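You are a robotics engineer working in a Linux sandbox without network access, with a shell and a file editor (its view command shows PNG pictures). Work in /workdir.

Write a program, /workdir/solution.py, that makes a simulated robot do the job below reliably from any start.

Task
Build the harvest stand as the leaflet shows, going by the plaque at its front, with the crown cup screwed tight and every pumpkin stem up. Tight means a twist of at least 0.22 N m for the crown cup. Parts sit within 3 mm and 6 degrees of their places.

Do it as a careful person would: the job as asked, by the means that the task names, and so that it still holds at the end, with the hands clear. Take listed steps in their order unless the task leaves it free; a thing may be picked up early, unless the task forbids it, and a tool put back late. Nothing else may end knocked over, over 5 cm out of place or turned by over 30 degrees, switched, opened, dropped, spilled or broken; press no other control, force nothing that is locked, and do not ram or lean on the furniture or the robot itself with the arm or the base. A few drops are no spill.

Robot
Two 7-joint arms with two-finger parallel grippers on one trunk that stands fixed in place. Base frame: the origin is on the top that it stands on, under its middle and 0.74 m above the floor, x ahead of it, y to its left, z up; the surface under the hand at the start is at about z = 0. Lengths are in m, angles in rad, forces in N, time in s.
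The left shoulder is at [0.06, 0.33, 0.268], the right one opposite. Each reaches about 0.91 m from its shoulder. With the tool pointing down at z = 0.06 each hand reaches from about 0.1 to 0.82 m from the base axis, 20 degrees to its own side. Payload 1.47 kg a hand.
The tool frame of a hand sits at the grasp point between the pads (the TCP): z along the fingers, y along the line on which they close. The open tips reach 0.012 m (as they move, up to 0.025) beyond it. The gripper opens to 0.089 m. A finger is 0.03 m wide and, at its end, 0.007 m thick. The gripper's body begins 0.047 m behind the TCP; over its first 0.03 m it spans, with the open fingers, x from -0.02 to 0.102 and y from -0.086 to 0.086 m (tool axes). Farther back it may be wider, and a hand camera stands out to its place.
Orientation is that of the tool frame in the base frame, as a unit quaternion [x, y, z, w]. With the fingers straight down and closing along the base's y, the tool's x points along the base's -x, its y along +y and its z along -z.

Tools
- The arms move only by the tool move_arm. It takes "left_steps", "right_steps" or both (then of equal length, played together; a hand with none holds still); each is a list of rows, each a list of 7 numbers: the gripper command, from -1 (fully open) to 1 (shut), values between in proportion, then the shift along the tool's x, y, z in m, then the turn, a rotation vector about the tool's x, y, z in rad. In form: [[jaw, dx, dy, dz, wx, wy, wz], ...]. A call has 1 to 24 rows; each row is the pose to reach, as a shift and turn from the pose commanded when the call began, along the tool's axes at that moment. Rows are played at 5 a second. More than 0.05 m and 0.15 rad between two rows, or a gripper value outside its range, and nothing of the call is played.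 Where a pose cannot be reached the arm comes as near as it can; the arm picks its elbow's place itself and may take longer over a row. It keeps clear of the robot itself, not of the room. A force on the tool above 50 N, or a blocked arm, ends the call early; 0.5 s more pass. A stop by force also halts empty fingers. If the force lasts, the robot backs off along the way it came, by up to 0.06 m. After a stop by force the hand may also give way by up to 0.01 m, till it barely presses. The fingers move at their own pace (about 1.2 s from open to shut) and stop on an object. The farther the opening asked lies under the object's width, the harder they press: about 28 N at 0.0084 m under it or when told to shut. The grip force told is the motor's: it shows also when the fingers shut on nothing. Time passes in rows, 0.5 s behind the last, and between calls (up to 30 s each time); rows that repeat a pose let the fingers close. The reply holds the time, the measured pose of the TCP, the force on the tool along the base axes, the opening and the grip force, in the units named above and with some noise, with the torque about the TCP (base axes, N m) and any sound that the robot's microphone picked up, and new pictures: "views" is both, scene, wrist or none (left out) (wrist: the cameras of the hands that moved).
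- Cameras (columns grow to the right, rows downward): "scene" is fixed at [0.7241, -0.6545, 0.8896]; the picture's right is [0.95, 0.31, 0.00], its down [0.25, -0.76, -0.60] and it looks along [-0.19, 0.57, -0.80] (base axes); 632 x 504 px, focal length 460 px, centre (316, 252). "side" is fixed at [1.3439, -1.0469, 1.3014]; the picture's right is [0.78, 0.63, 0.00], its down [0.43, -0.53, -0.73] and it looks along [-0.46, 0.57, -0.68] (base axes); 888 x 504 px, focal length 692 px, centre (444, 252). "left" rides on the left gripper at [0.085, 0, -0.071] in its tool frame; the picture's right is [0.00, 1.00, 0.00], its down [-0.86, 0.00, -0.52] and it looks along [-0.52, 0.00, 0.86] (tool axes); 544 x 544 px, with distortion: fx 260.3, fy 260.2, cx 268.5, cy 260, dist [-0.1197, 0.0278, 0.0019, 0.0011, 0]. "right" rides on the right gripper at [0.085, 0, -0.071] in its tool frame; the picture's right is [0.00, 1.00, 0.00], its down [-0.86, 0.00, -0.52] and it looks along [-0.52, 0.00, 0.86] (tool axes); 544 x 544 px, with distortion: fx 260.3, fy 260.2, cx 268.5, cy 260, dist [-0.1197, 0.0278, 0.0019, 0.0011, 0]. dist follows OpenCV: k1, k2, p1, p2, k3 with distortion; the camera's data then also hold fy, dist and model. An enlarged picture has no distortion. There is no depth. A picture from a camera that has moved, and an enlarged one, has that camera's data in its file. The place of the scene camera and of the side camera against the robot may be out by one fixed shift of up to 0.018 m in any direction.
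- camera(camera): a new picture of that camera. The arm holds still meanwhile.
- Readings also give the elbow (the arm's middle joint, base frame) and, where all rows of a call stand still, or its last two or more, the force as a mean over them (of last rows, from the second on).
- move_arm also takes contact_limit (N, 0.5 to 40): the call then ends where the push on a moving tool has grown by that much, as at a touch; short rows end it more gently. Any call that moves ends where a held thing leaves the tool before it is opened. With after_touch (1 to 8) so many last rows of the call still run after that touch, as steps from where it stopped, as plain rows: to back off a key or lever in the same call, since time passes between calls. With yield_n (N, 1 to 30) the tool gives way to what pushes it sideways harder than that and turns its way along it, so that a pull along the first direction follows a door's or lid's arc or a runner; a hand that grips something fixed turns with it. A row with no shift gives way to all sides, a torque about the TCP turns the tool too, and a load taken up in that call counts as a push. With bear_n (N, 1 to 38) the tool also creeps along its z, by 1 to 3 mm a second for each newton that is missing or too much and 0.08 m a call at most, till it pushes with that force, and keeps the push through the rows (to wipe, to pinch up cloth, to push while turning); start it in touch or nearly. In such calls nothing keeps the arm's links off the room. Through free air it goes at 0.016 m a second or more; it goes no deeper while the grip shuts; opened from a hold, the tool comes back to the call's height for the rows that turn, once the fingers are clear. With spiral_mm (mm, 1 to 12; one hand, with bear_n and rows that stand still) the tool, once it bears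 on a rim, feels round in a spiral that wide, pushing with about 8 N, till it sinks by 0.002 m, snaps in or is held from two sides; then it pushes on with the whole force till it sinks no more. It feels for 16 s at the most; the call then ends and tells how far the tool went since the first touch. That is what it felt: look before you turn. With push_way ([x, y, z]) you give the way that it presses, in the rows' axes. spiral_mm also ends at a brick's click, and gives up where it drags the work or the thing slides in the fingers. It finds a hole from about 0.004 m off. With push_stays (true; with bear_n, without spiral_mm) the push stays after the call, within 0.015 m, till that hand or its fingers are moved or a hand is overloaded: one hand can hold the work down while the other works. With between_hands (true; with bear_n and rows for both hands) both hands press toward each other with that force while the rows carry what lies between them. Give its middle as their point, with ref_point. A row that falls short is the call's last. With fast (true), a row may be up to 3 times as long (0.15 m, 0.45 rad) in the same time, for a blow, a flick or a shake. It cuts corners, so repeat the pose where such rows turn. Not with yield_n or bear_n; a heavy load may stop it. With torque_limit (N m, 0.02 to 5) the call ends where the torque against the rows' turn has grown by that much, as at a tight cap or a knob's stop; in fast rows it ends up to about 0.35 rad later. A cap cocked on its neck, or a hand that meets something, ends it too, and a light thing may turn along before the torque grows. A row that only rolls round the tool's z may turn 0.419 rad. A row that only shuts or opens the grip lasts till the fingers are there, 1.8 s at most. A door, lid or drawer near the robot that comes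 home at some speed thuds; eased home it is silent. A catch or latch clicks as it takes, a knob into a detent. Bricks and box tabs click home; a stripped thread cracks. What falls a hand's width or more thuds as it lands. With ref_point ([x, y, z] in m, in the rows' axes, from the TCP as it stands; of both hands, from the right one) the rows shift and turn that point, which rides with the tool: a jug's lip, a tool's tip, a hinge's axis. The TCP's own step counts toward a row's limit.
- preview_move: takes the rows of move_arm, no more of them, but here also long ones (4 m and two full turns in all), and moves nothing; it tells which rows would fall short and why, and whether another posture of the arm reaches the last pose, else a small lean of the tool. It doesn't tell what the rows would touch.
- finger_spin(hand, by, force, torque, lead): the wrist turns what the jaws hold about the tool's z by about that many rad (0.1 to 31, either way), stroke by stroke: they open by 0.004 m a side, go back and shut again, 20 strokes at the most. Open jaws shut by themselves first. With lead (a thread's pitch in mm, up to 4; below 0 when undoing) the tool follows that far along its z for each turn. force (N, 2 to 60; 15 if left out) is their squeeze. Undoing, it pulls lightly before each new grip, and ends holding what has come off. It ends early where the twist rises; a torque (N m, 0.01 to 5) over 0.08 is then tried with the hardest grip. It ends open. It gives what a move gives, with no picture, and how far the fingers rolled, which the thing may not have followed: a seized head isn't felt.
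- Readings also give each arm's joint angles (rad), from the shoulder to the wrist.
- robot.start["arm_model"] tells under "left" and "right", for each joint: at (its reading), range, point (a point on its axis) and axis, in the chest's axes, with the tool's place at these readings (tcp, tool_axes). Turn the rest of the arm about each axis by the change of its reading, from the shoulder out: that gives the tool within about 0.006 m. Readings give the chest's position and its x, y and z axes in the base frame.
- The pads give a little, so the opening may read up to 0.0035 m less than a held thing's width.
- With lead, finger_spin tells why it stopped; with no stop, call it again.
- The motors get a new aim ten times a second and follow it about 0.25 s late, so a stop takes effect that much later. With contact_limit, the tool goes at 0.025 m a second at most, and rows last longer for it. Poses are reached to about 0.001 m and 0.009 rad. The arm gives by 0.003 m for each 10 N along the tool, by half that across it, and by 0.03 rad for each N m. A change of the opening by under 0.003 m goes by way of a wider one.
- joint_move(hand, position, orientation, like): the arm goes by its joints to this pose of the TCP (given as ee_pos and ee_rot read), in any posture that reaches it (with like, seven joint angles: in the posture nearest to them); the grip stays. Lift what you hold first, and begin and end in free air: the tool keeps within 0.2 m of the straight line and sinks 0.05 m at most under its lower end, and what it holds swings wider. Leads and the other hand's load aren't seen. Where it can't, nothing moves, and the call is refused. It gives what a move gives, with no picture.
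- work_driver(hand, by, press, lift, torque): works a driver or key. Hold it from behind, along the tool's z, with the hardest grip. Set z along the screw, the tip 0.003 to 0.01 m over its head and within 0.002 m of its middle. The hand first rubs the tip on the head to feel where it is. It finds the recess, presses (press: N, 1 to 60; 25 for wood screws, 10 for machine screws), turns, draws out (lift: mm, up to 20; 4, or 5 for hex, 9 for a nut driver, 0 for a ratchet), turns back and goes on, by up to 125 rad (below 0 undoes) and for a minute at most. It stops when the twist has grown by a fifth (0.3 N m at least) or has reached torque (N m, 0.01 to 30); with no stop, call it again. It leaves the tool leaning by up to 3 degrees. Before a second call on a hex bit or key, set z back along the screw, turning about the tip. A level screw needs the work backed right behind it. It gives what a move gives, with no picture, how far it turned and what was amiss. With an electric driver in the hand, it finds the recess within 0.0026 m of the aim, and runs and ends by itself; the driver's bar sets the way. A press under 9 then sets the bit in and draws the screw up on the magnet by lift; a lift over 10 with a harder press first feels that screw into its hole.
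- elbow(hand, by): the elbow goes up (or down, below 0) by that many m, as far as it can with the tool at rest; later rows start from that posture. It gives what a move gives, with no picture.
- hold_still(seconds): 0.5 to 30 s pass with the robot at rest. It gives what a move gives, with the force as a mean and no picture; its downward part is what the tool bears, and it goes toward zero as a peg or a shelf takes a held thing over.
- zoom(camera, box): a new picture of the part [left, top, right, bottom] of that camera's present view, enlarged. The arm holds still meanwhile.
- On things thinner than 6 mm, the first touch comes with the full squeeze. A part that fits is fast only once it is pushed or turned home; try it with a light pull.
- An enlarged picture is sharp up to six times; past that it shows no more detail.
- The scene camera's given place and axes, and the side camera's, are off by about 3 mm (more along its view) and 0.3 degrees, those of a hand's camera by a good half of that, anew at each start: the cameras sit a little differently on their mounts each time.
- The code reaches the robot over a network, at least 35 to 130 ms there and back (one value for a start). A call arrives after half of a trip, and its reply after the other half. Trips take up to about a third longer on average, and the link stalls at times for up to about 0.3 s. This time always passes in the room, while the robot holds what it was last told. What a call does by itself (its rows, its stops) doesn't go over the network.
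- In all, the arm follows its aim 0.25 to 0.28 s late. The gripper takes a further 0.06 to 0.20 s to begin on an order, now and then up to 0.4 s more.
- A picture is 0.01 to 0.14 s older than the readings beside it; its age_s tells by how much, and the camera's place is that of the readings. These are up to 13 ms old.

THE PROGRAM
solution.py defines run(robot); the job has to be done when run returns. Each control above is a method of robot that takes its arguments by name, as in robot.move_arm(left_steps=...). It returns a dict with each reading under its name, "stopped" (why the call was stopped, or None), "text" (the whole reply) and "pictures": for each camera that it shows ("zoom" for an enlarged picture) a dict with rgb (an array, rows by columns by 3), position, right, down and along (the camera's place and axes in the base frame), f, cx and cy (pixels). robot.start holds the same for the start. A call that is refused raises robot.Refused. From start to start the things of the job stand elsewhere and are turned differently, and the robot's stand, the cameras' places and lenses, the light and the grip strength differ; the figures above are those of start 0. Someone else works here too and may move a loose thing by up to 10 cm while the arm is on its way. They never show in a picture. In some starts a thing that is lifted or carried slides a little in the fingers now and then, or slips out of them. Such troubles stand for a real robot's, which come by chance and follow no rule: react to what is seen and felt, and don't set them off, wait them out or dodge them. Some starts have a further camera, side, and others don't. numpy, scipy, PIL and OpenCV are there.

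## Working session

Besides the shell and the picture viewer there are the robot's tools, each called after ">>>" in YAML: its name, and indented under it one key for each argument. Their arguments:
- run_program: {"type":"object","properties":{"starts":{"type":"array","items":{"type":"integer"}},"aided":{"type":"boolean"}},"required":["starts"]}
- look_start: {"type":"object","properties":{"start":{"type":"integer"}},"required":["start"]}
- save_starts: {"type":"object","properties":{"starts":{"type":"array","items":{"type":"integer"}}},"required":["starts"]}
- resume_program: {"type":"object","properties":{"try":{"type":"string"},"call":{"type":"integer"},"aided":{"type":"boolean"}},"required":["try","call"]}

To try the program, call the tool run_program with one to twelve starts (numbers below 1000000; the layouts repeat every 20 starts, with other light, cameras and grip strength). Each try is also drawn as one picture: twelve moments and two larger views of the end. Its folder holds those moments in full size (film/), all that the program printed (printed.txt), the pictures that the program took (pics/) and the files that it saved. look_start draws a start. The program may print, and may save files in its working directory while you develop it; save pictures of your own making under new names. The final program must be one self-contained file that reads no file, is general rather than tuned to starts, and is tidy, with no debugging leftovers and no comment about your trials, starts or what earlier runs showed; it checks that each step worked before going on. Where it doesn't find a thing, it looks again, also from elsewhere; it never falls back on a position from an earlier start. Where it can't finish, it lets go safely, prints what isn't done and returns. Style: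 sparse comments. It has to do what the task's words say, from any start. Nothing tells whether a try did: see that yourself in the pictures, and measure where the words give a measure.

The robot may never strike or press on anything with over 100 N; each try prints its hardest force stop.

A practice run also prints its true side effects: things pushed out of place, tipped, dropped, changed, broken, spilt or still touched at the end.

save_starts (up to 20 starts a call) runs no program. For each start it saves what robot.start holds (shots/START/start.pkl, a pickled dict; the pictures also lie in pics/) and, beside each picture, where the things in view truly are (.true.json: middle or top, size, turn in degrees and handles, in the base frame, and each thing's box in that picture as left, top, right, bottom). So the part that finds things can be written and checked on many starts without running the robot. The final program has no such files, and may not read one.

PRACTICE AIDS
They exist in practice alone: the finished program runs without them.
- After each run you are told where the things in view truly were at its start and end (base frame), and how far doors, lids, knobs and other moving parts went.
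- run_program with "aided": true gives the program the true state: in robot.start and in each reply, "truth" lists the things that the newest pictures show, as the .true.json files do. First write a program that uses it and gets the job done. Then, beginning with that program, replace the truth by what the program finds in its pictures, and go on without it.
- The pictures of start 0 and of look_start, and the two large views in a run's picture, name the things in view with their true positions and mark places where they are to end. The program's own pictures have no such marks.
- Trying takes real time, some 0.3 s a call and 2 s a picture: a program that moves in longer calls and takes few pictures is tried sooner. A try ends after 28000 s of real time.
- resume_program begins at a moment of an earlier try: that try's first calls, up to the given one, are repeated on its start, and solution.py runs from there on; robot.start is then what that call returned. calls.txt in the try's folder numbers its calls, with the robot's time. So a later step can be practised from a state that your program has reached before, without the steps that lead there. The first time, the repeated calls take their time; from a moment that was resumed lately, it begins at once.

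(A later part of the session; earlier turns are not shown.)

```bash
cd /workdir && ls -la . src dev runs && wc -l src/*.py && cat src/1_geom.py src/2_kit.py
```

```text
.:
total 80
drwxr-xr-x  8 agent agent  4096 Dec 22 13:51 .
drwxr-xr-x 22 root  root   4096 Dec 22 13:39 ..
drwxr-xr-x  2 agent agent  4096 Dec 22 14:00 dev
drwxr-xr-x  2 agent agent  4096 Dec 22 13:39 pics
drwxr-xr-x 10 agent agent  4096 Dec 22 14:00 runs
drwxr-xr-x 22 agent agent  4096 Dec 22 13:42 shots
-rw-r--r--  1 agent agent 47099 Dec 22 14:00 solution.py
drwxr-xr-x  2 agent agent  4096 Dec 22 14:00 src
drwxr-xr-x  3 agent agent  4096 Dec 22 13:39 start0

dev:
total 9244
drwxr-xr-x 2 agent agent    4096 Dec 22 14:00 .
drwxr-xr-x 8 agent agent    4096 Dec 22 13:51 ..
-rw-r--r-- 1 agent agent     667 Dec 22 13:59 a.py
-rw-r--r-- 1 agent agent    2967 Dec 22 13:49 b.py
-rw-r--r-- 1 agent agent    1676 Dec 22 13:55 det.py
-rw-r--r-- 1 agent agent     381 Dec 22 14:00 ed.py
-rw-r--r-- 1 agent agent     544 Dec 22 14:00 fake.py
-rw-r--r-- 1 agent agent     868 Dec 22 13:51 hook.py
-rw-r--r-- 1 agent agent    1983 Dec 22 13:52 job0.py
-rw-r--r-- 1 agent agent    2549 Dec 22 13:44 lib0.py
-rw-r--r-- 1 agent agent    2394 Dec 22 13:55 load.py
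-rw-r--r-- 1 agent agent     815 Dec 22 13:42 m.py
-rw-r--r-- 1 agent agent  712153 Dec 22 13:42 m_left0.jpg
-rw-r--r-- 1 agent agent  728491 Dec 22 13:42 m_left1.jpg
-rw-r--r-- 1 agent agent  774598 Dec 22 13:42 m_right0.jpg
-rw-r--r-- 1 agent agent  727809 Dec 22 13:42 m_right1.jpg
-rw-r--r-- 1 agent agent 1294830 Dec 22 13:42 m_scene0.jpg
-rw-r--r-- 1 agent agent 1288590 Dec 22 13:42 m_scene1.jpg
-rw-r--r-- 1 agent agent     163 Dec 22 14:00 mk.sh
-rw-r--r-- 1 agent agent     976 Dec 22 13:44 mont.py
-rw-r--r-- 1 agent agent    1936 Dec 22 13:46 rect.py
-rw-r--r-- 1 agent agent     643 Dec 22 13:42 t.py
-rw-r--r-- 1 agent agent  700470 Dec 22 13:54 z.jpg
-rw-r--r-- 1 agent agent 3157791 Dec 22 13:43 z.png

runs:
total 40
drwxr-xr-x 10 agent agent 4096 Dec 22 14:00 .
drwxr-xr-x  8 agent agent 4096 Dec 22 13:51 ..
drwxr-xr-x  4 agent agent 4096 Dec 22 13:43 002_start19
drwxr-xr-x  4 agent agent 4096 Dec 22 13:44 003_start19
drwxr-xr-x  4 agent agent 4096 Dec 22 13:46 004_start11
drwxr-xr-x  4 agent agent 4096 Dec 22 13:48 005_start11
drwxr-xr-x  4 agent agent 4096 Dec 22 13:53 006_start0
drwxr-xr-x  4 agent agent 4096 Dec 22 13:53 006_start1
drwxr-xr-x  4 agent agent 4096 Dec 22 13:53 006_start17
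drwxr-xr-x  4 agent agent 4096 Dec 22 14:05 007_start0

src:
total 64
drwxr-xr-x 2 agent agent  4096 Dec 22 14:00 .
drwxr-xr-x 8 agent agent  4096 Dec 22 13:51 ..
-rw-r--r-- 1 agent agent  2208 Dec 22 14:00 1_geom.py
-rw-r--r-- 1 agent agent  4235 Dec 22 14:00 2_kit.py
-rw-r--r-- 1 agent agent 15013 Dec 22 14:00 3_view.py
-rw-r--r-- 1 agent agent  6431 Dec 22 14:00 4_arm.py
-rw-r--r-- 1 agent agent  3661 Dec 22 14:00 5_plan.py
-rw-r--r-- 1 agent agent 14683 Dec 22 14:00 6_job.py
   96 src/1_geom.py
   74 src/2_kit.py
  305 src/3_view.py
  148 src/4_arm.py
   85 src/5_plan.py
  282 src/6_job.py
  990 total
"""Builds the harvest stand of the leaflet, working from the hand cameras."""
from copy import copy
from dataclasses import dataclass
from functools import cached_property
from itertools import product

import cv2
import numpy as np
from scipy.ndimage import gaussian_filter1d
from scipy.spatial.transform import Rotation

PI = np.pi
UP = np.array([0.0, 0.0, 1.0])


# ---------------------------------------------------------------- geometry

def pose(position, rotvec=(0, 0, 0)):
    T = np.eye(4)
    T[:3, :3] = cv2.Rodrigues(np.array(rotvec, float))[0]
    T[:3, 3] = position
    return T


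def upright(x, y, z, yaw=0.0):
    return pose([x, y, z], [0, 0, yaw])


def hand_pose(position, yaw, tilt=0.0):
    """Fingers down, camera towards yaw; a positive tilt leans the wrist away from the camera."""
    return pose(position, [0, 0, yaw]) @ np.diag([1.0, -1, -1, 1]) @ pose([0, 0, 0], [0, tilt, 0])


def hand_angles(T):
    return np.arctan2(T[0, 1], -T[1, 1]), np.arctan2(T[2, 0], -T[2, 2])


def raised(T, dz):
    return pose([0, 0, dz]) @ T


def apply(T, points):
    return np.asarray(points) @ T[:3, :3].T + T[:3, 3]


def inverse(T):
    return np.linalg.inv(T)


def yaw_of(T):
    return np.arctan2(T[1, 0], T[0, 0])


def turn_of(T):
    return Rotation.from_matrix(T[:3, :3]).as_rotvec()


def wrap(angle, period=2 * PI):
    return (angle + period / 2) % period - period / 2


def heading(angle):
    return np.stack([np.cos(angle), np.sin(angle), 0 * angle], -1)


def norm(v):
    return np.linalg.norm(v, axis=-1)


def unit(v):
    return v / np.maximum(norm(v), 1e-12)[..., None]


def circle(r, z, n=48):
    return r * heading(np.arange(n) * 2 * PI / n) + z * UP


def square(half, z):
    return np.array([[half, half, z], [-half, half, z], [-half, -half, z], [half, -half, z]])


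def lathe(*profile):
    return np.vstack([circle(r, z) for r, z in profile])


def prism(half, z0, z1):
    return np.vstack([square(half, z0), square(half, z1)])


def between(A, B, n):
    """n poses leading from A (left out) to B."""
    turn = turn_of(inverse(A) @ B)
    return [pose(s * (B[:3, 3] - A[:3, 3])) @ A @ pose([0, 0, 0], s * turn)
            for s in np.arange(1, n + 1) / n]


# ---------------------------------------------------------------- the kit

MAT_TOP = 0.008
BASE_TOP = 0.024
BASE_RADIUS = 0.119
POST_HALF, POST_TOP = 0.008, 0.192
STUD_RADIUS, STUD_TOP = 0.004, 0.206
DECK_THICKNESS = 0.006
POT_FLOOR, CUP_FLOOR, CROWN_FLOOR = 0.004, 0.004, 0.019
RING_HEIGHT, RING_WALL = 0.0056, 0.0026


@dataclass(frozen=True, eq=False)
class Kind:
    """A part's shape, in a frame at the middle of its foot."""
    name: str
    radius: float
    height: float
    solids: tuple = ()   # convex pieces, as vertices
    rims: tuple = ()     # closed edges that show from above
    rings: tuple = ()    # brass rings: bearing, distance, mean radius, foot height
    marks: tuple = ()    # colour and points that have it, the main colour first
    width: float = 0.0   # between the pads
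    pinch: float = 0.0   # height at which the pads hold it
    tilts: tuple = (0.0,)
    is_square: bool = False


BASE = Kind("stand base", BASE_RADIUS, BASE_TOP,
            solids=(prism(POST_HALF, BASE_TOP, POST_TOP),
                    lathe((STUD_RADIUS, POST_TOP), (STUD_RADIUS, STUD_TOP - 0.001), (0.003, STUD_TOP))),
            rings=tuple((k * PI / 3, 0.085, 0.02195 if k % 2 else 0.02895, BASE_TOP) for k in range(6)))
LEANS = (0.0, -0.13, -0.26, 0.17, 0.33, 0.48)
POT = Kind("thumb pot", 0.026, 0.046,
           solids=(lathe((0.0175, 0), (0.0241, 0.0375)), lathe((0.026, 0.0375), (0.026, 0.0455))),
           rims=(circle(0.0225, 0.046),), marks=(("pale", circle(0.024, 0.045, 12)), ("grey", circle(0.007, 0.042, 8)), ("grey", circle(0.002, 0.042, 4))),
           width=0.052, pinch=0.040, tilts=LEANS)
PLUG = Kind("thyme plug", 0.021, 0.081,
            solids=(lathe((0.0145, 0), (0.0203, 0.035), (0.017, 0.0375)),),
            marks=(("green", circle(0.009, 0.072, 12)),),
           width=0.0406, pinch=0.041, tilts=LEANS)
WHITE = Kind("white pumpkin", 0.026, 0.043,
             solids=(lathe((0.014, 0), (0.022, 0.006), (0.0255, 0.018), (0.0235, 0.030), (0.017, 0.037)),),
             marks=(("pale", circle(0.018, 0.028, 12)), ("stem", circle(0.002, 0.040, 4))),
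           width=0.051, pinch=0.022, tilts=LEANS)
LONG = Kind("long spacer", 0.0255, 0.095, solids=(prism(0.018, 0, 0.095),),
            rims=(square(0.018, 0.095), square(0.0089, 0.095)),
            marks=(("wood", circle(0.015, 0.095, 12)), ("hole", circle(0.005, 0.095, 8))),
           width=0.036, pinch=0.081, tilts=(0.65,), is_square=True)
DECK = Kind("round deck", 0.082, 0.012, solids=(prism(0.014, DECK_THICKNESS, 0.024),),
            rims=(square(0.014, 0.024), square(0.0089, 0.024)),
            rings=tuple((k * PI / 2, 0.055, 0.025, DECK_THICKNESS) for k in range(4)),
            width=0.028, pinch=0.0225, tilts=(0.5,), is_square=True)
CUP = Kind("candle cup", 0.0225, 0.022, solids=(lathe((0.0225, 0), (0.0225, 0.0215)),),
           rims=(circle(0.0168, 0.0215),), marks=(("yellow", circle(0.0195, 0.021, 16)),),
           width=0.045, pinch=0.020, tilts=LEANS)
CANDLE = Kind("candle", 0.015, 0.046, solids=(lathe((0.015, 0), (0.015, 0.0455)),),
              rims=(circle(0.0147, 0.0457),), marks=(("wax", np.vstack([circle(0.011, 0.044, 8), circle(0.011, 0.015, 8)])),),
           width=0.030, pinch=0.038, tilts=LEANS)
ORANGE = Kind("orange pumpkin", 0.023, 0.040,
              solids=(lathe((0.012, 0), (0.019, 0.005), (0.022, 0.016), (0.0205, 0.026), (0.015, 0.032)),),
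              marks=(("orange", circle(0.016, 0.020, 16)),),
           width=0.044, pinch=0.021, tilts=LEANS)
SHORT = Kind("short spacer", 0.020, 0.050, solids=(prism(0.014, 0, 0.05),),
             rims=(square(0.014, 0.05), square(0.0089, 0.05)),
             marks=(("wood", circle(0.0125, 0.05, 12)), ("hole", circle(0.005, 0.05, 8))),
           width=0.028, pinch=0.044, tilts=(0.0, 0.25), is_square=True)
CROWN = Kind("crown cup", 0.028, 0.031,
             solids=(lathe((0.0133, 0), (0.0133, 0.015)), lathe((0.026, 0.015), (0.0275, 0.017), (0.0275, 0.031))),
             rims=(circle(0.0247, 0.031),), marks=(("yellow", np.vstack([circle(0.025, 0.029, 16), circle(0.01, 0.029, 4)])),),
           width=0.055, pinch=0.026)
KIT = {DECK: 1, POT: 3, PLUG: 3, WHITE: 3, ORANGE: 3, CANDLE: 2, CROWN: 1, CUP: 2, LONG: 1, SHORT: 1}
```

```bash
cd /workdir && cat src/3_view.py
```

```text
# ---------------------------------------------------------------- pictures

PLATE_CAST = (0.11, 0.09)


class View:
    """One picture with its camera. For a hand camera, arm supplies the corrections that are known."""

    def __init__(self, picture, arm=None):
        self.rgb = picture["rgb"].astype(np.float32)
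        self.focal = np.array([picture["f"], picture.get("fy", picture["f"])])
        self.centre = np.array([picture["cx"], picture["cy"]])
        self.dist = picture.get("dist")
        axes = np.array([picture["right"], picture["down"], picture["along"]]).T
        self.nominal = pose(picture["position"], Rotation.from_matrix(axes).as_rotvec())
        self.mount, self.cast, self.tool, self.gap = np.eye(4), PLATE_CAST, None, 0.0
        self.hiders = []
        if arm:
            self.nominal[:3, 3] -= arm.camera_shift
            self.mount, self.cast, self.gap = arm.mount, arm.cast, arm.gap
            self.tool = self.nominal @ inverse(arm.camera)

    @property
    def frame(self):
        return self.nominal @ self.mount

    @property
    def eye(self):
        return self.frame[:3, 3]

    def project(self, points, frame=None):
        p = apply(inverse(self.frame if frame is None else frame), points)
        depth = np.maximum(p[..., 2], 1e-3)
        x, y = np.clip(p[..., 0] / depth, -4, 4), np.clip(p[..., 1] / depth, -4, 4)
        if self.dist is not None:
            k1, k2, p1, p2, k3 = self.dist
            r = x * x + y * y
            gain = 1 + r * (k1 + r * (k2 + r * k3))
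            x, y = (x * gain + 2 * p1 * x * y + p2 * (r + 2 * x * x),
                    y * gain + p1 * (r + 2 * y * y) + 2 * p2 * x * y)
        return np.stack([x, y], -1) * self.focal + self.centre

    def scale(self, point):
        """Pixels per metre near a point."""
        return self.focal[0] / max(apply(inverse(self.frame), point)[2], 0.03)

    def sample(self, pixels, image=None):
        image = self.rgb if image is None else image
        flat = pixels.reshape(-1, 2).astype(np.float32)
        rows = np.pad(flat, ((0, -len(flat) % 1024 + 1024), (0, 0))).reshape(-1, 1024, 2)
        values = cv2.remap(image, rows, None, cv2.INTER_LINEAR, borderMode=cv2.BORDER_REPLICATE)
        values = values.reshape((-1,) + image.shape[2:])[:len(flat)]
        return values.reshape(pixels.shape[:-1] + image.shape[2:])

    @cached_property
    def colours(self):
        """How much each pixel is of each colour, judged against the cast of the base plate."""
        logs = np.log(cv2.GaussianBlur(self.rgb, (0, 0), 0.8) + 8)
        red = logs[..., 0] - logs[..., 1] - float(self.cast[0])
        warm = logs[..., 1] - logs[..., 2] - float(self.cast[1])
        size = int(0.035 * self.scale(self.eye * [1, 1, 0] + 0.04 * UP)) | 1
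        light = logs[..., 1] - cv2.blur(logs[..., 1], (4 * size, 4 * size))
        dip = cv2.morphologyEx(logs[..., 1], cv2.MORPH_CLOSE, np.ones((size, size))) - logs[..., 1]
        grey = ramp(warm + red, 0.26, 0.12) * ramp(red, -0.2, -0.12)
        yellow = ramp(warm, 0.33, 0.5) * ramp(red, -0.1, -0.02) * ramp(red, 0.38, 0.28)
        return {"grey": grey, "pale": grey * ramp(light, -0.1, 0.2), "stem": ramp(warm, 0.12, 0.28),
                "yellow": yellow, "wax": yellow * ramp(light, -0.1, 0.25),
                "green": ramp(warm, 0.25, 0.4) * ramp(red, -0.02, -0.1),
                "orange": ramp(warm, 0.35, 0.5) * ramp(red, 0.25, 0.35),
                "wood": ramp(warm, 0.08, 0.18) * ramp(warm, 0.52, 0.42) * ramp(light, -0.5, -0.2),
                "hole": ramp(dip, 0.25, 0.7) * ramp(warm, 0.55, 0.42) * ramp(light, -0.2, -0.6)}

    def shows(self, points):
        """Which points lie in the picture and behind neither the hand nor one of the hiders (upright cylinders)."""
        points = np.asarray(points)
        pixels = self.project(points)
        seen = np.all((pixels > 3) & (pixels < np.array(self.rgb.shape[1::-1]) - 4), -1)
        if self.tool is not None:
            to_tool = inverse(self.tool)
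            eye = apply(to_tool, self.eye)
            rays = apply(to_tool, points) - eye + 1e-9
            for low, high in gripper_boxes(self.gap):
                a, b = (low - eye) / rays, (high - eye) / rays
                enter, leave = np.minimum(a, b).max(-1), np.maximum(a, b).min(-1)
                seen &= (enter > leave) | (enter > 1) | (leave < 0)
        rays = self.eye - points + 1e-9
        for x, y, radius, low, high in self.hiders:
            aside = [x, y] - points[..., :2]
            first = np.maximum((low - points[..., 2]) / rays[..., 2], 0)
            last = (high - points[..., 2]) / rays[..., 2]
            nearest = np.clip(np.sum(aside * rays[..., :2], -1) / norm(rays[..., :2]) ** 2, first, last)
            seen &= (last < first) | (norm(aside - nearest[..., None] * rays[..., :2]) > radius)
        return seen


def finger_reach(gap):
    return np.sqrt(0.055 ** 2 - (min(gap, 0.089) / 2 - 0.009) ** 2) - 0.0295


def gripper_boxes(gap):
    """Fingers, knuckles and body as boxes (low and high corner) in the tool frame."""
    half, tip = gap / 2, finger_reach(gap)
    finger = [([-0.016, half, tip - 0.05], [0.016, half + 0.008, tip]),
              ([-0.010, half, tip - 0.05], [0.010, half + 0.014, tip - 0.011]),
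              ([-0.015, half, -0.047], [0.015, half + 0.022, tip - 0.04]),
              ([-0.008, half, -0.075], [0.008, 0.060 + 0.6 * half, tip - 0.056])]
    boxes = [np.sort(np.array(box) * [1, side, 1], 0) for box in finger for side in (1, -1)]
    return boxes + [np.array([[-0.023, -0.052, -0.07], [0.023, 0.052, -0.047]])]


def ramp(x, zero, one):
    return np.clip((x - zero) / (one - zero), 0, 1)


def yellowness(rgb):
    return (rgb[..., 1] - rgb[..., 2]) / (rgb[..., 1] + 10)


def ground_grid(centre, reach, step, z):
    offsets = np.arange(-round(reach / step), round(reach / step) + 1) * step
    x, y = np.meshgrid(centre[0] + offsets, centre[1] + offsets)
    return np.stack([x, y, np.full_like(x, z)], -1)


def find_rings(view, kind, centre, reach, z):
    """Best upright pose for a plate with brass rings near centre, and how clearly they show."""
    step = 0.002 if reach > 0.2 else 0.001
    margin = round(kind.radius / step)
    grid = ground_grid(centre, reach + margin * step, step, z + kind.rings[0][3] + RING_HEIGHT / 2)
    flat = np.clip(yellowness(view.sample(view.project(grid))), -0.1, 0.6)
    seen = view.shows(grid)
    size = len(grid) - 2 * margin

    def shifted(image, offset):
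        move = np.float32([[1, 0, -offset[0] / step], [0, 1, -offset[1] / step]])
        return cv2.warpAffine(image, move, image.shape[::-1], borderMode=cv2.BORDER_REPLICATE)

    ridges = {radius: 0 for _, _, radius, _ in kind.rings}
    for way in circle(1, 0, 24):
        ridge = flat - np.maximum(shifted(flat, 0.006 * way), shifted(flat, -0.006 * way))
        ridge = np.clip(ridge, -0.15, 0.15) * seen
        for radius in ridges:
            ridges[radius] += shifted(ridge, radius * way) / (24 * 0.15 * len(kind.rings))
    best = (-1.0, None)
    for yaw in np.arange(0, PI / 2 if kind.is_square else 2 * PI / 3, 0.02):
        total = 0
        for bearing, distance, radius, _ in kind.rings:
            col, row = margin + np.round(distance / step * heading(yaw + bearing)[:2]).astype(int)
            total = total + ridges[radius][row:row + size, col:col + size]
        row, col = np.unravel_index(total.argmax(), total.shape)
        if total[row, col] > best[0]:
            best = (float(total[row, col]), upright(*grid[row + margin, col + margin, :2], z, yaw))
    return best


def resample(loop, spacing):
    """Evenly spaced points and tangents along a closed polygon."""
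    sides = np.roll(loop, -1, 0) - loop
    ends = np.cumsum(norm(sides))
    at = np.arange(spacing / 2, ends[-1], spacing)
    k = np.searchsorted(ends, at)
    tangents = unit(sides[k])
    return loop[k] + sides[k] - (ends[k] - at)[:, None] * tangents, tangents


def outline(view, kind, T, spacing=0.0015):
    """Visible edges of a part: points in its own frame, outward picture normals, and which are brass rings."""
    eye = apply(inverse(T), view.eye)
    curves, hulls = [], []
    for solid in kind.solids:
        pixels = view.project(apply(T, solid)).astype(np.float32)
        order = cv2.convexHull(pixels, returnPoints=False)[:, 0]
        hulls.append(pixels[order])
        curves.append(resample(solid[order], spacing))
    for k, (points, tangents) in enumerate(curves):
        pixels = view.project(apply(T, points))
        keep = np.ones(len(points), bool)
        for hull in hulls[:k] + hulls[k + 1:]:
            keep &= np.array([cv2.pointPolygonTest(hull, tuple(p), False) < 0 for p in pixels], bool)
        curves[k] = (points[keep], tangents[keep])
    curves += [resample(rim, spacing) for rim in kind.rims if eye[2] > rim[0, 2]]
    plain = sum(len(points) for points, _ in curves)
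    for bearing, distance, radius, foot in kind.rings:
        for side in (1, -1):
            ways = circle(1, 0)
            points = distance * heading(bearing) + (radius + side * RING_WALL / 2) * ways
            wall_hidden = side * np.sum((eye - points) * ways, 1) < 0
            points[:, 2] = foot + RING_HEIGHT * wall_hidden
            curves.append((points, side * np.cross(ways, UP)))
    points, tangents = (np.vstack(c) for c in zip(*curves))
    along = unit(view.project(apply(T, points + 1e-4 * tangents)) - view.project(apply(T, points)))
    seen = view.shows(apply(T, points))
    return points[seen], (along[:, ::-1] * [1, -1])[seen], (np.arange(len(points)) >= plain)[seen]


OPPONENT = np.array([[0.35, 0.45, 0.2], [1.5, -1.5, 0], [0, 1.5, -1.5]], np.float32).T


def nearest_edges(view, pixels, normals, brass, reach):
    """Distance along each normal to the likeliest edge, and a weight for it."""
    steps = np.arange(-np.ceil(reach) - 2, np.ceil(reach) + 2.1, 0.5)
    colours = view.sample(pixels[:, None] + steps[:, None] * normals[:, None])
    slope = gaussian_filter1d(colours @ OPPONENT, 2, axis=1, order=1)
    strength = norm(slope) / (colours.mean((1, 2))[:, None] + 30)
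    strength[brass] = -gaussian_filter1d(yellowness(colours[brass]), 2, axis=1, order=1)
    before, peak, after = strength[:, :-2], strength[:, 1:-1], strength[:, 2:]
    merit = np.sqrt(np.maximum(peak, 0)) * np.exp(-0.5 * (steps[1:-1] / reach) ** 2)
    merit *= (peak > before) & (peak >= after)
    k = np.arange(len(pixels)), merit.argmax(1)
    nudge = 0.25 * (after[k] - before[k]) / np.maximum(2 * peak[k] - before[k] - after[k], 1e-9)
    weight = np.clip((peak[k] - 0.004) / 0.012, 0, 1) * (merit[k] > 0)
    return steps[1:-1][k[1]] + np.clip(nudge, -0.25, 0.25), weight


def fit(views, kind, T, freedoms, reaches=(0.003, 0.002, 0.001, 0.001), mount_spread=None):
    """Pulls a part's outline onto the pictures' edges.

    freedoms are rows of shift and turn in the part's frame, each as long as its likely error.
    With mount_spread the camera's seat is fitted as well. Gives the pose and the share of the outline that matches.
    """
    freedoms = np.array(freedoms, float)
    n = len(freedoms)
    x = np.zeros(n if mount_spread is None else n + 6)

    def part_at(x):
        twist = x[:n] @ freedoms
        return T @ pose(twist[:3], twist[3:])

    def mount_at(x, view):
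        return view.mount if mount_spread is None else pose(*(x[n:] * mount_spread).reshape(2, 3))

    def pixels_at(x, view, points):
        return view.project(apply(part_at(x), points), view.nominal @ mount_at(x, view))

    match = 0.0
    for reach in reaches:
        rows = []
        for view in views:
            points, normals, brass = outline(view, kind, part_at(x))
            if len(points) < 10:
                return T, 0.0
            pixels = pixels_at(x, view, points)
            window = max(reach * view.scale(apply(part_at(x), points.mean(0))), 2.0)
            offset, weight = nearest_edges(view, pixels, normals, brass, window)
            slopes = [np.sum((pixels_at(x + d, view, points) - pixels) * normals, 1) / 0.01
                      for d in 0.01 * np.eye(len(x))]
            rows.append((np.array(slopes).T * 3 / window, offset * 3 / window, weight))
        J, offset, weight = (np.concatenate(r) for r in zip(*rows))
        step = np.zeros(len(x))
        for _ in range(8):
            w = 0.3 * weight / (1 + (offset - J @ step) ** 2)
            step = np.linalg.solve((J.T * w) @ J + np.eye(len(x)), (J.T * w) @ offset - x)
        x = x + step
        match = float(np.mean(weight * (np.abs(offset - J @ step) < 1.5)))
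        for view in views:
            view.mount = mount_at(x, view)
    return part_at(x), match


def on_table(kind):
    freedoms = np.diag([0.01, 0.01, 0, 0, 0, 0.2])
    return freedoms[[0, 1, 5] if kind.is_square or kind.rings else [0, 1]]


def colour_score(views, kind, feet):
    """How well the colours fit an upright part at each of these places."""
    total, count = 0.0, 0.0
    for view in views:
        middle = feet + kind.height / 2 * UP
        seen = view.shows(middle[..., None, :] + circle(kind.radius, 0, 4)).all(-1)
        score = 1.0
        for colour, points in kind.marks:
            score = score * view.sample(view.project(feet[..., None, :] + points), view.colours[colour]).mean(-1)
        if not kind.is_square:
            around = circle(kind.radius + 0.006, 0, 12)
            beyond = (middle - view.eye) @ around.T > 0
            points = feet[..., None, :] + around + beyond[..., None] * kind.height * UP
            score = score * (1 - 0.8 * view.sample(view.project(points), view.colours[kind.marks[0][0]]).mean(-1))
        total, count = total + seen * score, count + seen
    return total / np.maximum(count, 1)


def find_upright(views, kind, centre, reach, z=MAT_TOP, most=5):
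    """Upright parts of a kind near centre, as (score, pose), the best first."""
    if kind.rings:
        score, T = max((find_rings(view, kind, centre, reach, z) for view in views), key=lambda found: found[0])
        return [(score, fit(views, kind, T, on_table(kind))[0])] if score > 0.25 else []
    step = 0.003 if reach > 0.05 else 0.0015
    grid = ground_grid(centre, reach, step, z)
    scores = cv2.GaussianBlur(colour_score(views, kind, grid), (0, 0), 0.003 / step)
    found = []
    for _ in range(most):
        peak = np.unravel_index(scores.argmax(), scores.shape)
        if scores[peak] < 0.15:
            break
        foot = grid[peak]
        scores[norm(grid - foot) < 0.03] = 0
        showing = [view for view in views if view.shows(foot + kind.height / 2 * UP)]
        yaws = np.arange(4) * PI / 8 if kind.is_square else [0.0]
        fits = [fit(showing, kind, upright(*foot, yaw), on_table(kind), (0.004, 0.003, 0.002, 0.002)) for yaw in yaws]
        T, match = max(fits, key=lambda result: result[1])
        found.append((float(np.sqrt(colour_score(showing, kind, T[:3, 3]) * match)), T))
    return sorted(found, key=lambda result: -result[0])
```

```bash
cd /workdir && cat src/4_arm.py src/5_plan.py
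```

```text
# ---------------------------------------------------------------- the arms

OPEN = 0.089
HIGH = 0.32
PAD = 0.012
CAMERA_SEAT = (0.085, 0.0, -0.071)


class Trouble(Exception):
    """A step that did not work."""


class Arm:
    def __init__(self, robot, readings, name):
        self.robot, self.readings, self.name = robot, readings, name
        self.side = 1 if name == "left" else -1
        joints = robot.start["arm_model"][name]
        self.shoulder = np.add(robot.start["chest position"], joints["point"][0])
        self.opening = OPEN
        self.mount, self.cast = np.eye(4), PLATE_CAST
        given = View(robot.start["pictures"][name]).nominal
        self.camera = pose(CAMERA_SEAT, turn_of(inverse(self.tool) @ given))
        self.camera_shift = given[:3, 3] - apply(self.tool, CAMERA_SEAT)
        self.lens = View(robot.start["pictures"][name], self)

    def read(self, what):
        return np.array(self.readings[f"{self.name}_{what}"])

    @property
    def tool(self):
        return pose(self.read("ee_pos"), Rotation.from_quat(self.read("ee_rot")).as_rotvec())

    @property
    def gap(self):
        return float(self.read("finger_gap"))

    def call(self, control, **arguments):
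        reply = getattr(self.robot, control)(**arguments)
        self.readings.update(reply)
        return reply

    def look(self, points=None):
        """A picture of the hand camera, enlarged on the given points if there are any."""
        size = np.array(self.lens.rgb.shape[1::-1])
        pixels = np.array([0 * size, size]) if points is None else self.view_from(self.tool).project(points)
        pixels = np.clip(pixels, 0, size)
        half = max(np.ptp(pixels, axis=0).max() / 2, size.max() / 12)
        if half < 0.45 * size.min():
            middle = np.clip((pixels.min(0) + pixels.max(0)) / 2, half, size - half)
            box = np.r_[middle - half, middle + half].tolist()
            view = View(self.call("zoom", camera=self.name, box=box)["pictures"]["zoom"], self)
        else:
            view = View(self.call("camera", camera=self.name)["pictures"][self.name], self)
        self.readings[f"{self.name}_ee_pos"] = view.tool[:3, 3]
        self.readings[f"{self.name}_ee_rot"] = Rotation.from_rotvec(turn_of(view.tool)).as_quat()
        return view

    def view_from(self, T):
        """The camera as it would stand with the tool at T."""
        view = copy(self.lens)
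        view.tool, view.nominal, view.mount, view.gap = T, T @ self.camera, self.mount, self.gap
        return view

    def rows(self, poses):
        jaw = float(np.clip(1 - 2 * self.opening / OPEN, -1, 1))
        steps = [inverse(self.tool) @ T for T in poses]
        return {f"{self.name}_steps": [[jaw] + T[:3, 3].tolist() + turn_of(T).tolist() for T in steps]}

    def play(self, poses, **options):
        """Moves through the poses; gives the reason if that was cut short."""
        while poses:
            rows, last = [], self.tool
            while poses and len(rows) < 24:
                step = inverse(last) @ poses[0]
                n = int(max(norm(step[:3, 3]) / 0.048, norm(turn_of(step)) / 0.14)) + 1
                last = between(last, poses[0], n)[0]
                if norm(turn_of(inverse(self.tool) @ last)) > 1.8:
                    break
                rows.append(last)
                poses = poses[1:] if n == 1 else poses
            stopped = self.call("move_arm", **self.rows(rows), **options)["stopped"]
            if stopped:
                return stopped
        return None

    def bearing(self, position):
        return np.arctan2(position[1] - self.shoulder[1], position[0] - self.shoulder[0])

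    def wrist(self, T):
        """The wrist's centre and its roll for a tool pose, with the elbow up."""
        axis = T[:3, 2]
        flange = T[:3, 3] - 0.247 * axis
        ahead = heading(self.bearing(flange)) - 0.4 * UP
        ahead = unit(ahead - (ahead @ axis) * axis)
        return flange - 0.076 * ahead, np.arctan2(ahead @ T[:3, 1], ahead @ T[:3, 0])

    def strain(self, T):
        """Zero for an easy pose, above one for a pose out of reach."""
        centre, roll = self.wrist(T)
        span = centre - self.shoulder
        return max(0, (norm(span) - 0.59) / 0.048, (0.22 - norm(span[:2])) / 0.06, (abs(roll) - 2.4) / 0.45)

    def crossing(self, A, B, height):
        """Poses from above A to above B at a height, rolling the wrist the way that it can."""
        (yaw0, tilt0), (yaw1, tilt1) = hand_angles(A), hand_angles(B)
        a, b = A[:3, 3] - self.shoulder, B[:3, 3] - self.shoulder
        turn = self.wrist(B)[1] - self.wrist(A)[1] + self.bearing(B[:3, 3]) - self.bearing(A[:3, 3])
        turn += wrap(yaw1 - yaw0 - turn)
        n = int(max(norm(b[:2] - a[:2]) / 0.04, np.hypot(turn, tilt1 - tilt0) / 0.125)) + 1
        nearest = min(norm(a[:2]), norm(b[:2]), 0.34)
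        poses = []
        for s in np.arange(n + 1) / n:
            span = (a + s * (b - a))[:2]
            x, y = self.shoulder[:2] + unit(span) * max(norm(span), nearest)
            poses.append(hand_pose([x, y, height], yaw0 + s * turn, tilt0 + s * (tilt1 - tilt0)))
        return poses

    def move(self, *poses, **options):
        stopped = self.play([*poses, poses[-1]], **options)
        if stopped:
            raise Trouble(f"the {self.name} arm was stopped: {stopped}")
        if norm(self.tool[:3, 3] - poses[-1][:3, 3]) > 0.01:
            raise Trouble(f"the {self.name} arm fell short")

    def settle(self, T, within=0.0004):
        for _ in range(3):
            miss = inverse(self.tool) @ T
            if norm(miss[:3, 3]) + 0.05 * norm(turn_of(miss)) < within:
                break
            self.move(T, T)

    def set_opening(self, opening):
        self.opening = min(opening, OPEN)
        self.play([self.tool] * 2)

    def raise_elbow(self):
        T = self.tool
        like = [-self.side * self.bearing(T[:3, 3]), 0, 0, 1.8, 0, 1.3, self.side * self.wrist(T)[1]]
        self.call("joint_move", hand=self.name, position=T[:3, 3].tolist(),
                  orientation=self.read("ee_rot").tolist(), like=[float(q) for q in like])

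    def park(self, swing=0.55):
        bearing = self.side * swing
        T = hand_pose(self.shoulder * [1, 1, 0] + 0.38 * heading(bearing) + 0.36 * UP, bearing)
        if norm(T[:3, 3] - self.tool[:3, 3]) > 0.02:
            self.move(*self.crossing(self.tool, T, T[2, 3]))


# ---------------------------------------------------------------- keeping clear

@dataclass(eq=False)
class Part:
    kind: Kind
    pose: np.ndarray
    support: "Part" = None

    @property
    def foot(self):
        return self.pose[:3, 3]

    def cylinders(self):
        """Upright cylinders (x, y, radius, bottom, top) that hold the part."""
        x, y, z = self.foot
        body = [(x, y, self.kind.radius, z, z + self.kind.height)]
        if self.kind is BASE:
            return body + [(x, y, 0.010, z, z + POST_TOP), (x, y, STUD_RADIUS, z, z + STUD_TOP)]
        return body + [(x, y, 0.018, z, z + 0.024)] * (self.kind is DECK)


def bounds(kind, T, margin=0.0):
    return apply(T, lathe((kind.radius + margin, -margin / 2), (kind.radius + margin, kind.height + margin / 2)))


def hand_points(gap):
    """Points over the hand, its camera and the wrist, in the tool frame."""
    boxes = gripper_boxes(gap) + [([-0.030, -0.052, -0.11], [0.030, 0.052, -0.09]),
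                                  ([-0.056, -0.020, -0.11], [-0.030, 0.020, -0.08]),
                                  ([0.074, -0.013, -0.09], [0.108, 0.013, -0.062]),
                                  ([0.045, -0.006, -0.10], [0.060, 0.006, -0.09])]
    clouds = [lathe((0.041, -0.13), (0.045, -0.17), (0.05, -0.21), (0.05, -0.28))[::3]]
    for low, high in boxes:
        axes = [np.linspace(a, b, int((b - a) / 0.025) + 2) for a, b in zip(low, high)]
        clouds.append(np.stack(np.meshgrid(*axes), -1).reshape(-1, 3))
    return np.vstack(clouds)


def clearance(points, cylinders):
    c = np.array(cylinders)
    aside = norm(points[:, None, :2] - c[:, :2]) - c[:, 2]
    return np.maximum(aside, points[:, 2:] - c[:, 4]).min()


def ceiling(points, cylinders, margin):
    c = np.array(cylinders)
    return ((norm(points[:, None, :2] - c[:, :2]) < c[:, 2] + margin) * c[:, 4]).max(1)


class Clutter:
    """Heights of pale things that are not of the kit, such as the leaflet, carved out of several pictures."""
    STEP = 0.01

    def __init__(self, views, parts):
        self.grid = ground_grid([0.4, 0.0], 0.7, self.STEP, 0.0)
        known = np.any([norm(self.grid - p.foot) < p.kind.radius + 0.03 for p in parts], 0)
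        masks = [self.pale_mask(view, parts) for view in views]
        heights = np.zeros(self.grid.shape[:2], np.float32)
        for z in np.arange(0.02, 0.29, 0.02):
            points = self.grid + z * UP
            seen = np.array([view.shows(points) for view in views])
            pale = np.array([view.sample(view.project(points), mask) > 0.5 for view, mask in zip(views, masks)])
            heights[(seen.sum(0) > 1) & np.all(pale | ~seen, 0) & ~known] = z
        heights = cv2.morphologyEx(heights, cv2.MORPH_OPEN, np.ones((2, 2)))
        self.heights = cv2.dilate(heights, cv2.getStructuringElement(cv2.MORPH_ELLIPSE, (7, 7)))

    @staticmethod
    def pale_mask(view, parts):
        mask = (view.colours["grey"] > 0.5).astype(np.uint8)
        for part in parts:
            if view.shows(bounds(part.kind, part.pose)).any():
                pixels = view.project(bounds(part.kind, part.pose, 0.006))
                cv2.fillConvexPoly(mask, cv2.convexHull(pixels.astype(np.int32)), 0)
        return (cv2.blur(mask.astype(np.float32), (15, 15)) > 0.3).astype(np.float32)

    def at(self, points):
        cells = np.round((points[:, :2] - self.grid[0, 0, :2]) / self.STEP).astype(int)
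        col, row = np.clip(cells, 0, len(self.grid) - 1).T
        return self.heights[row, col]


def grip_pose(kind, foot, yaw, tilt):
    return hand_pose(foot + (kind.pinch + 0.01 * abs(tilt)) * UP, yaw, tilt) @ pose([0, 0, -PAD])
```

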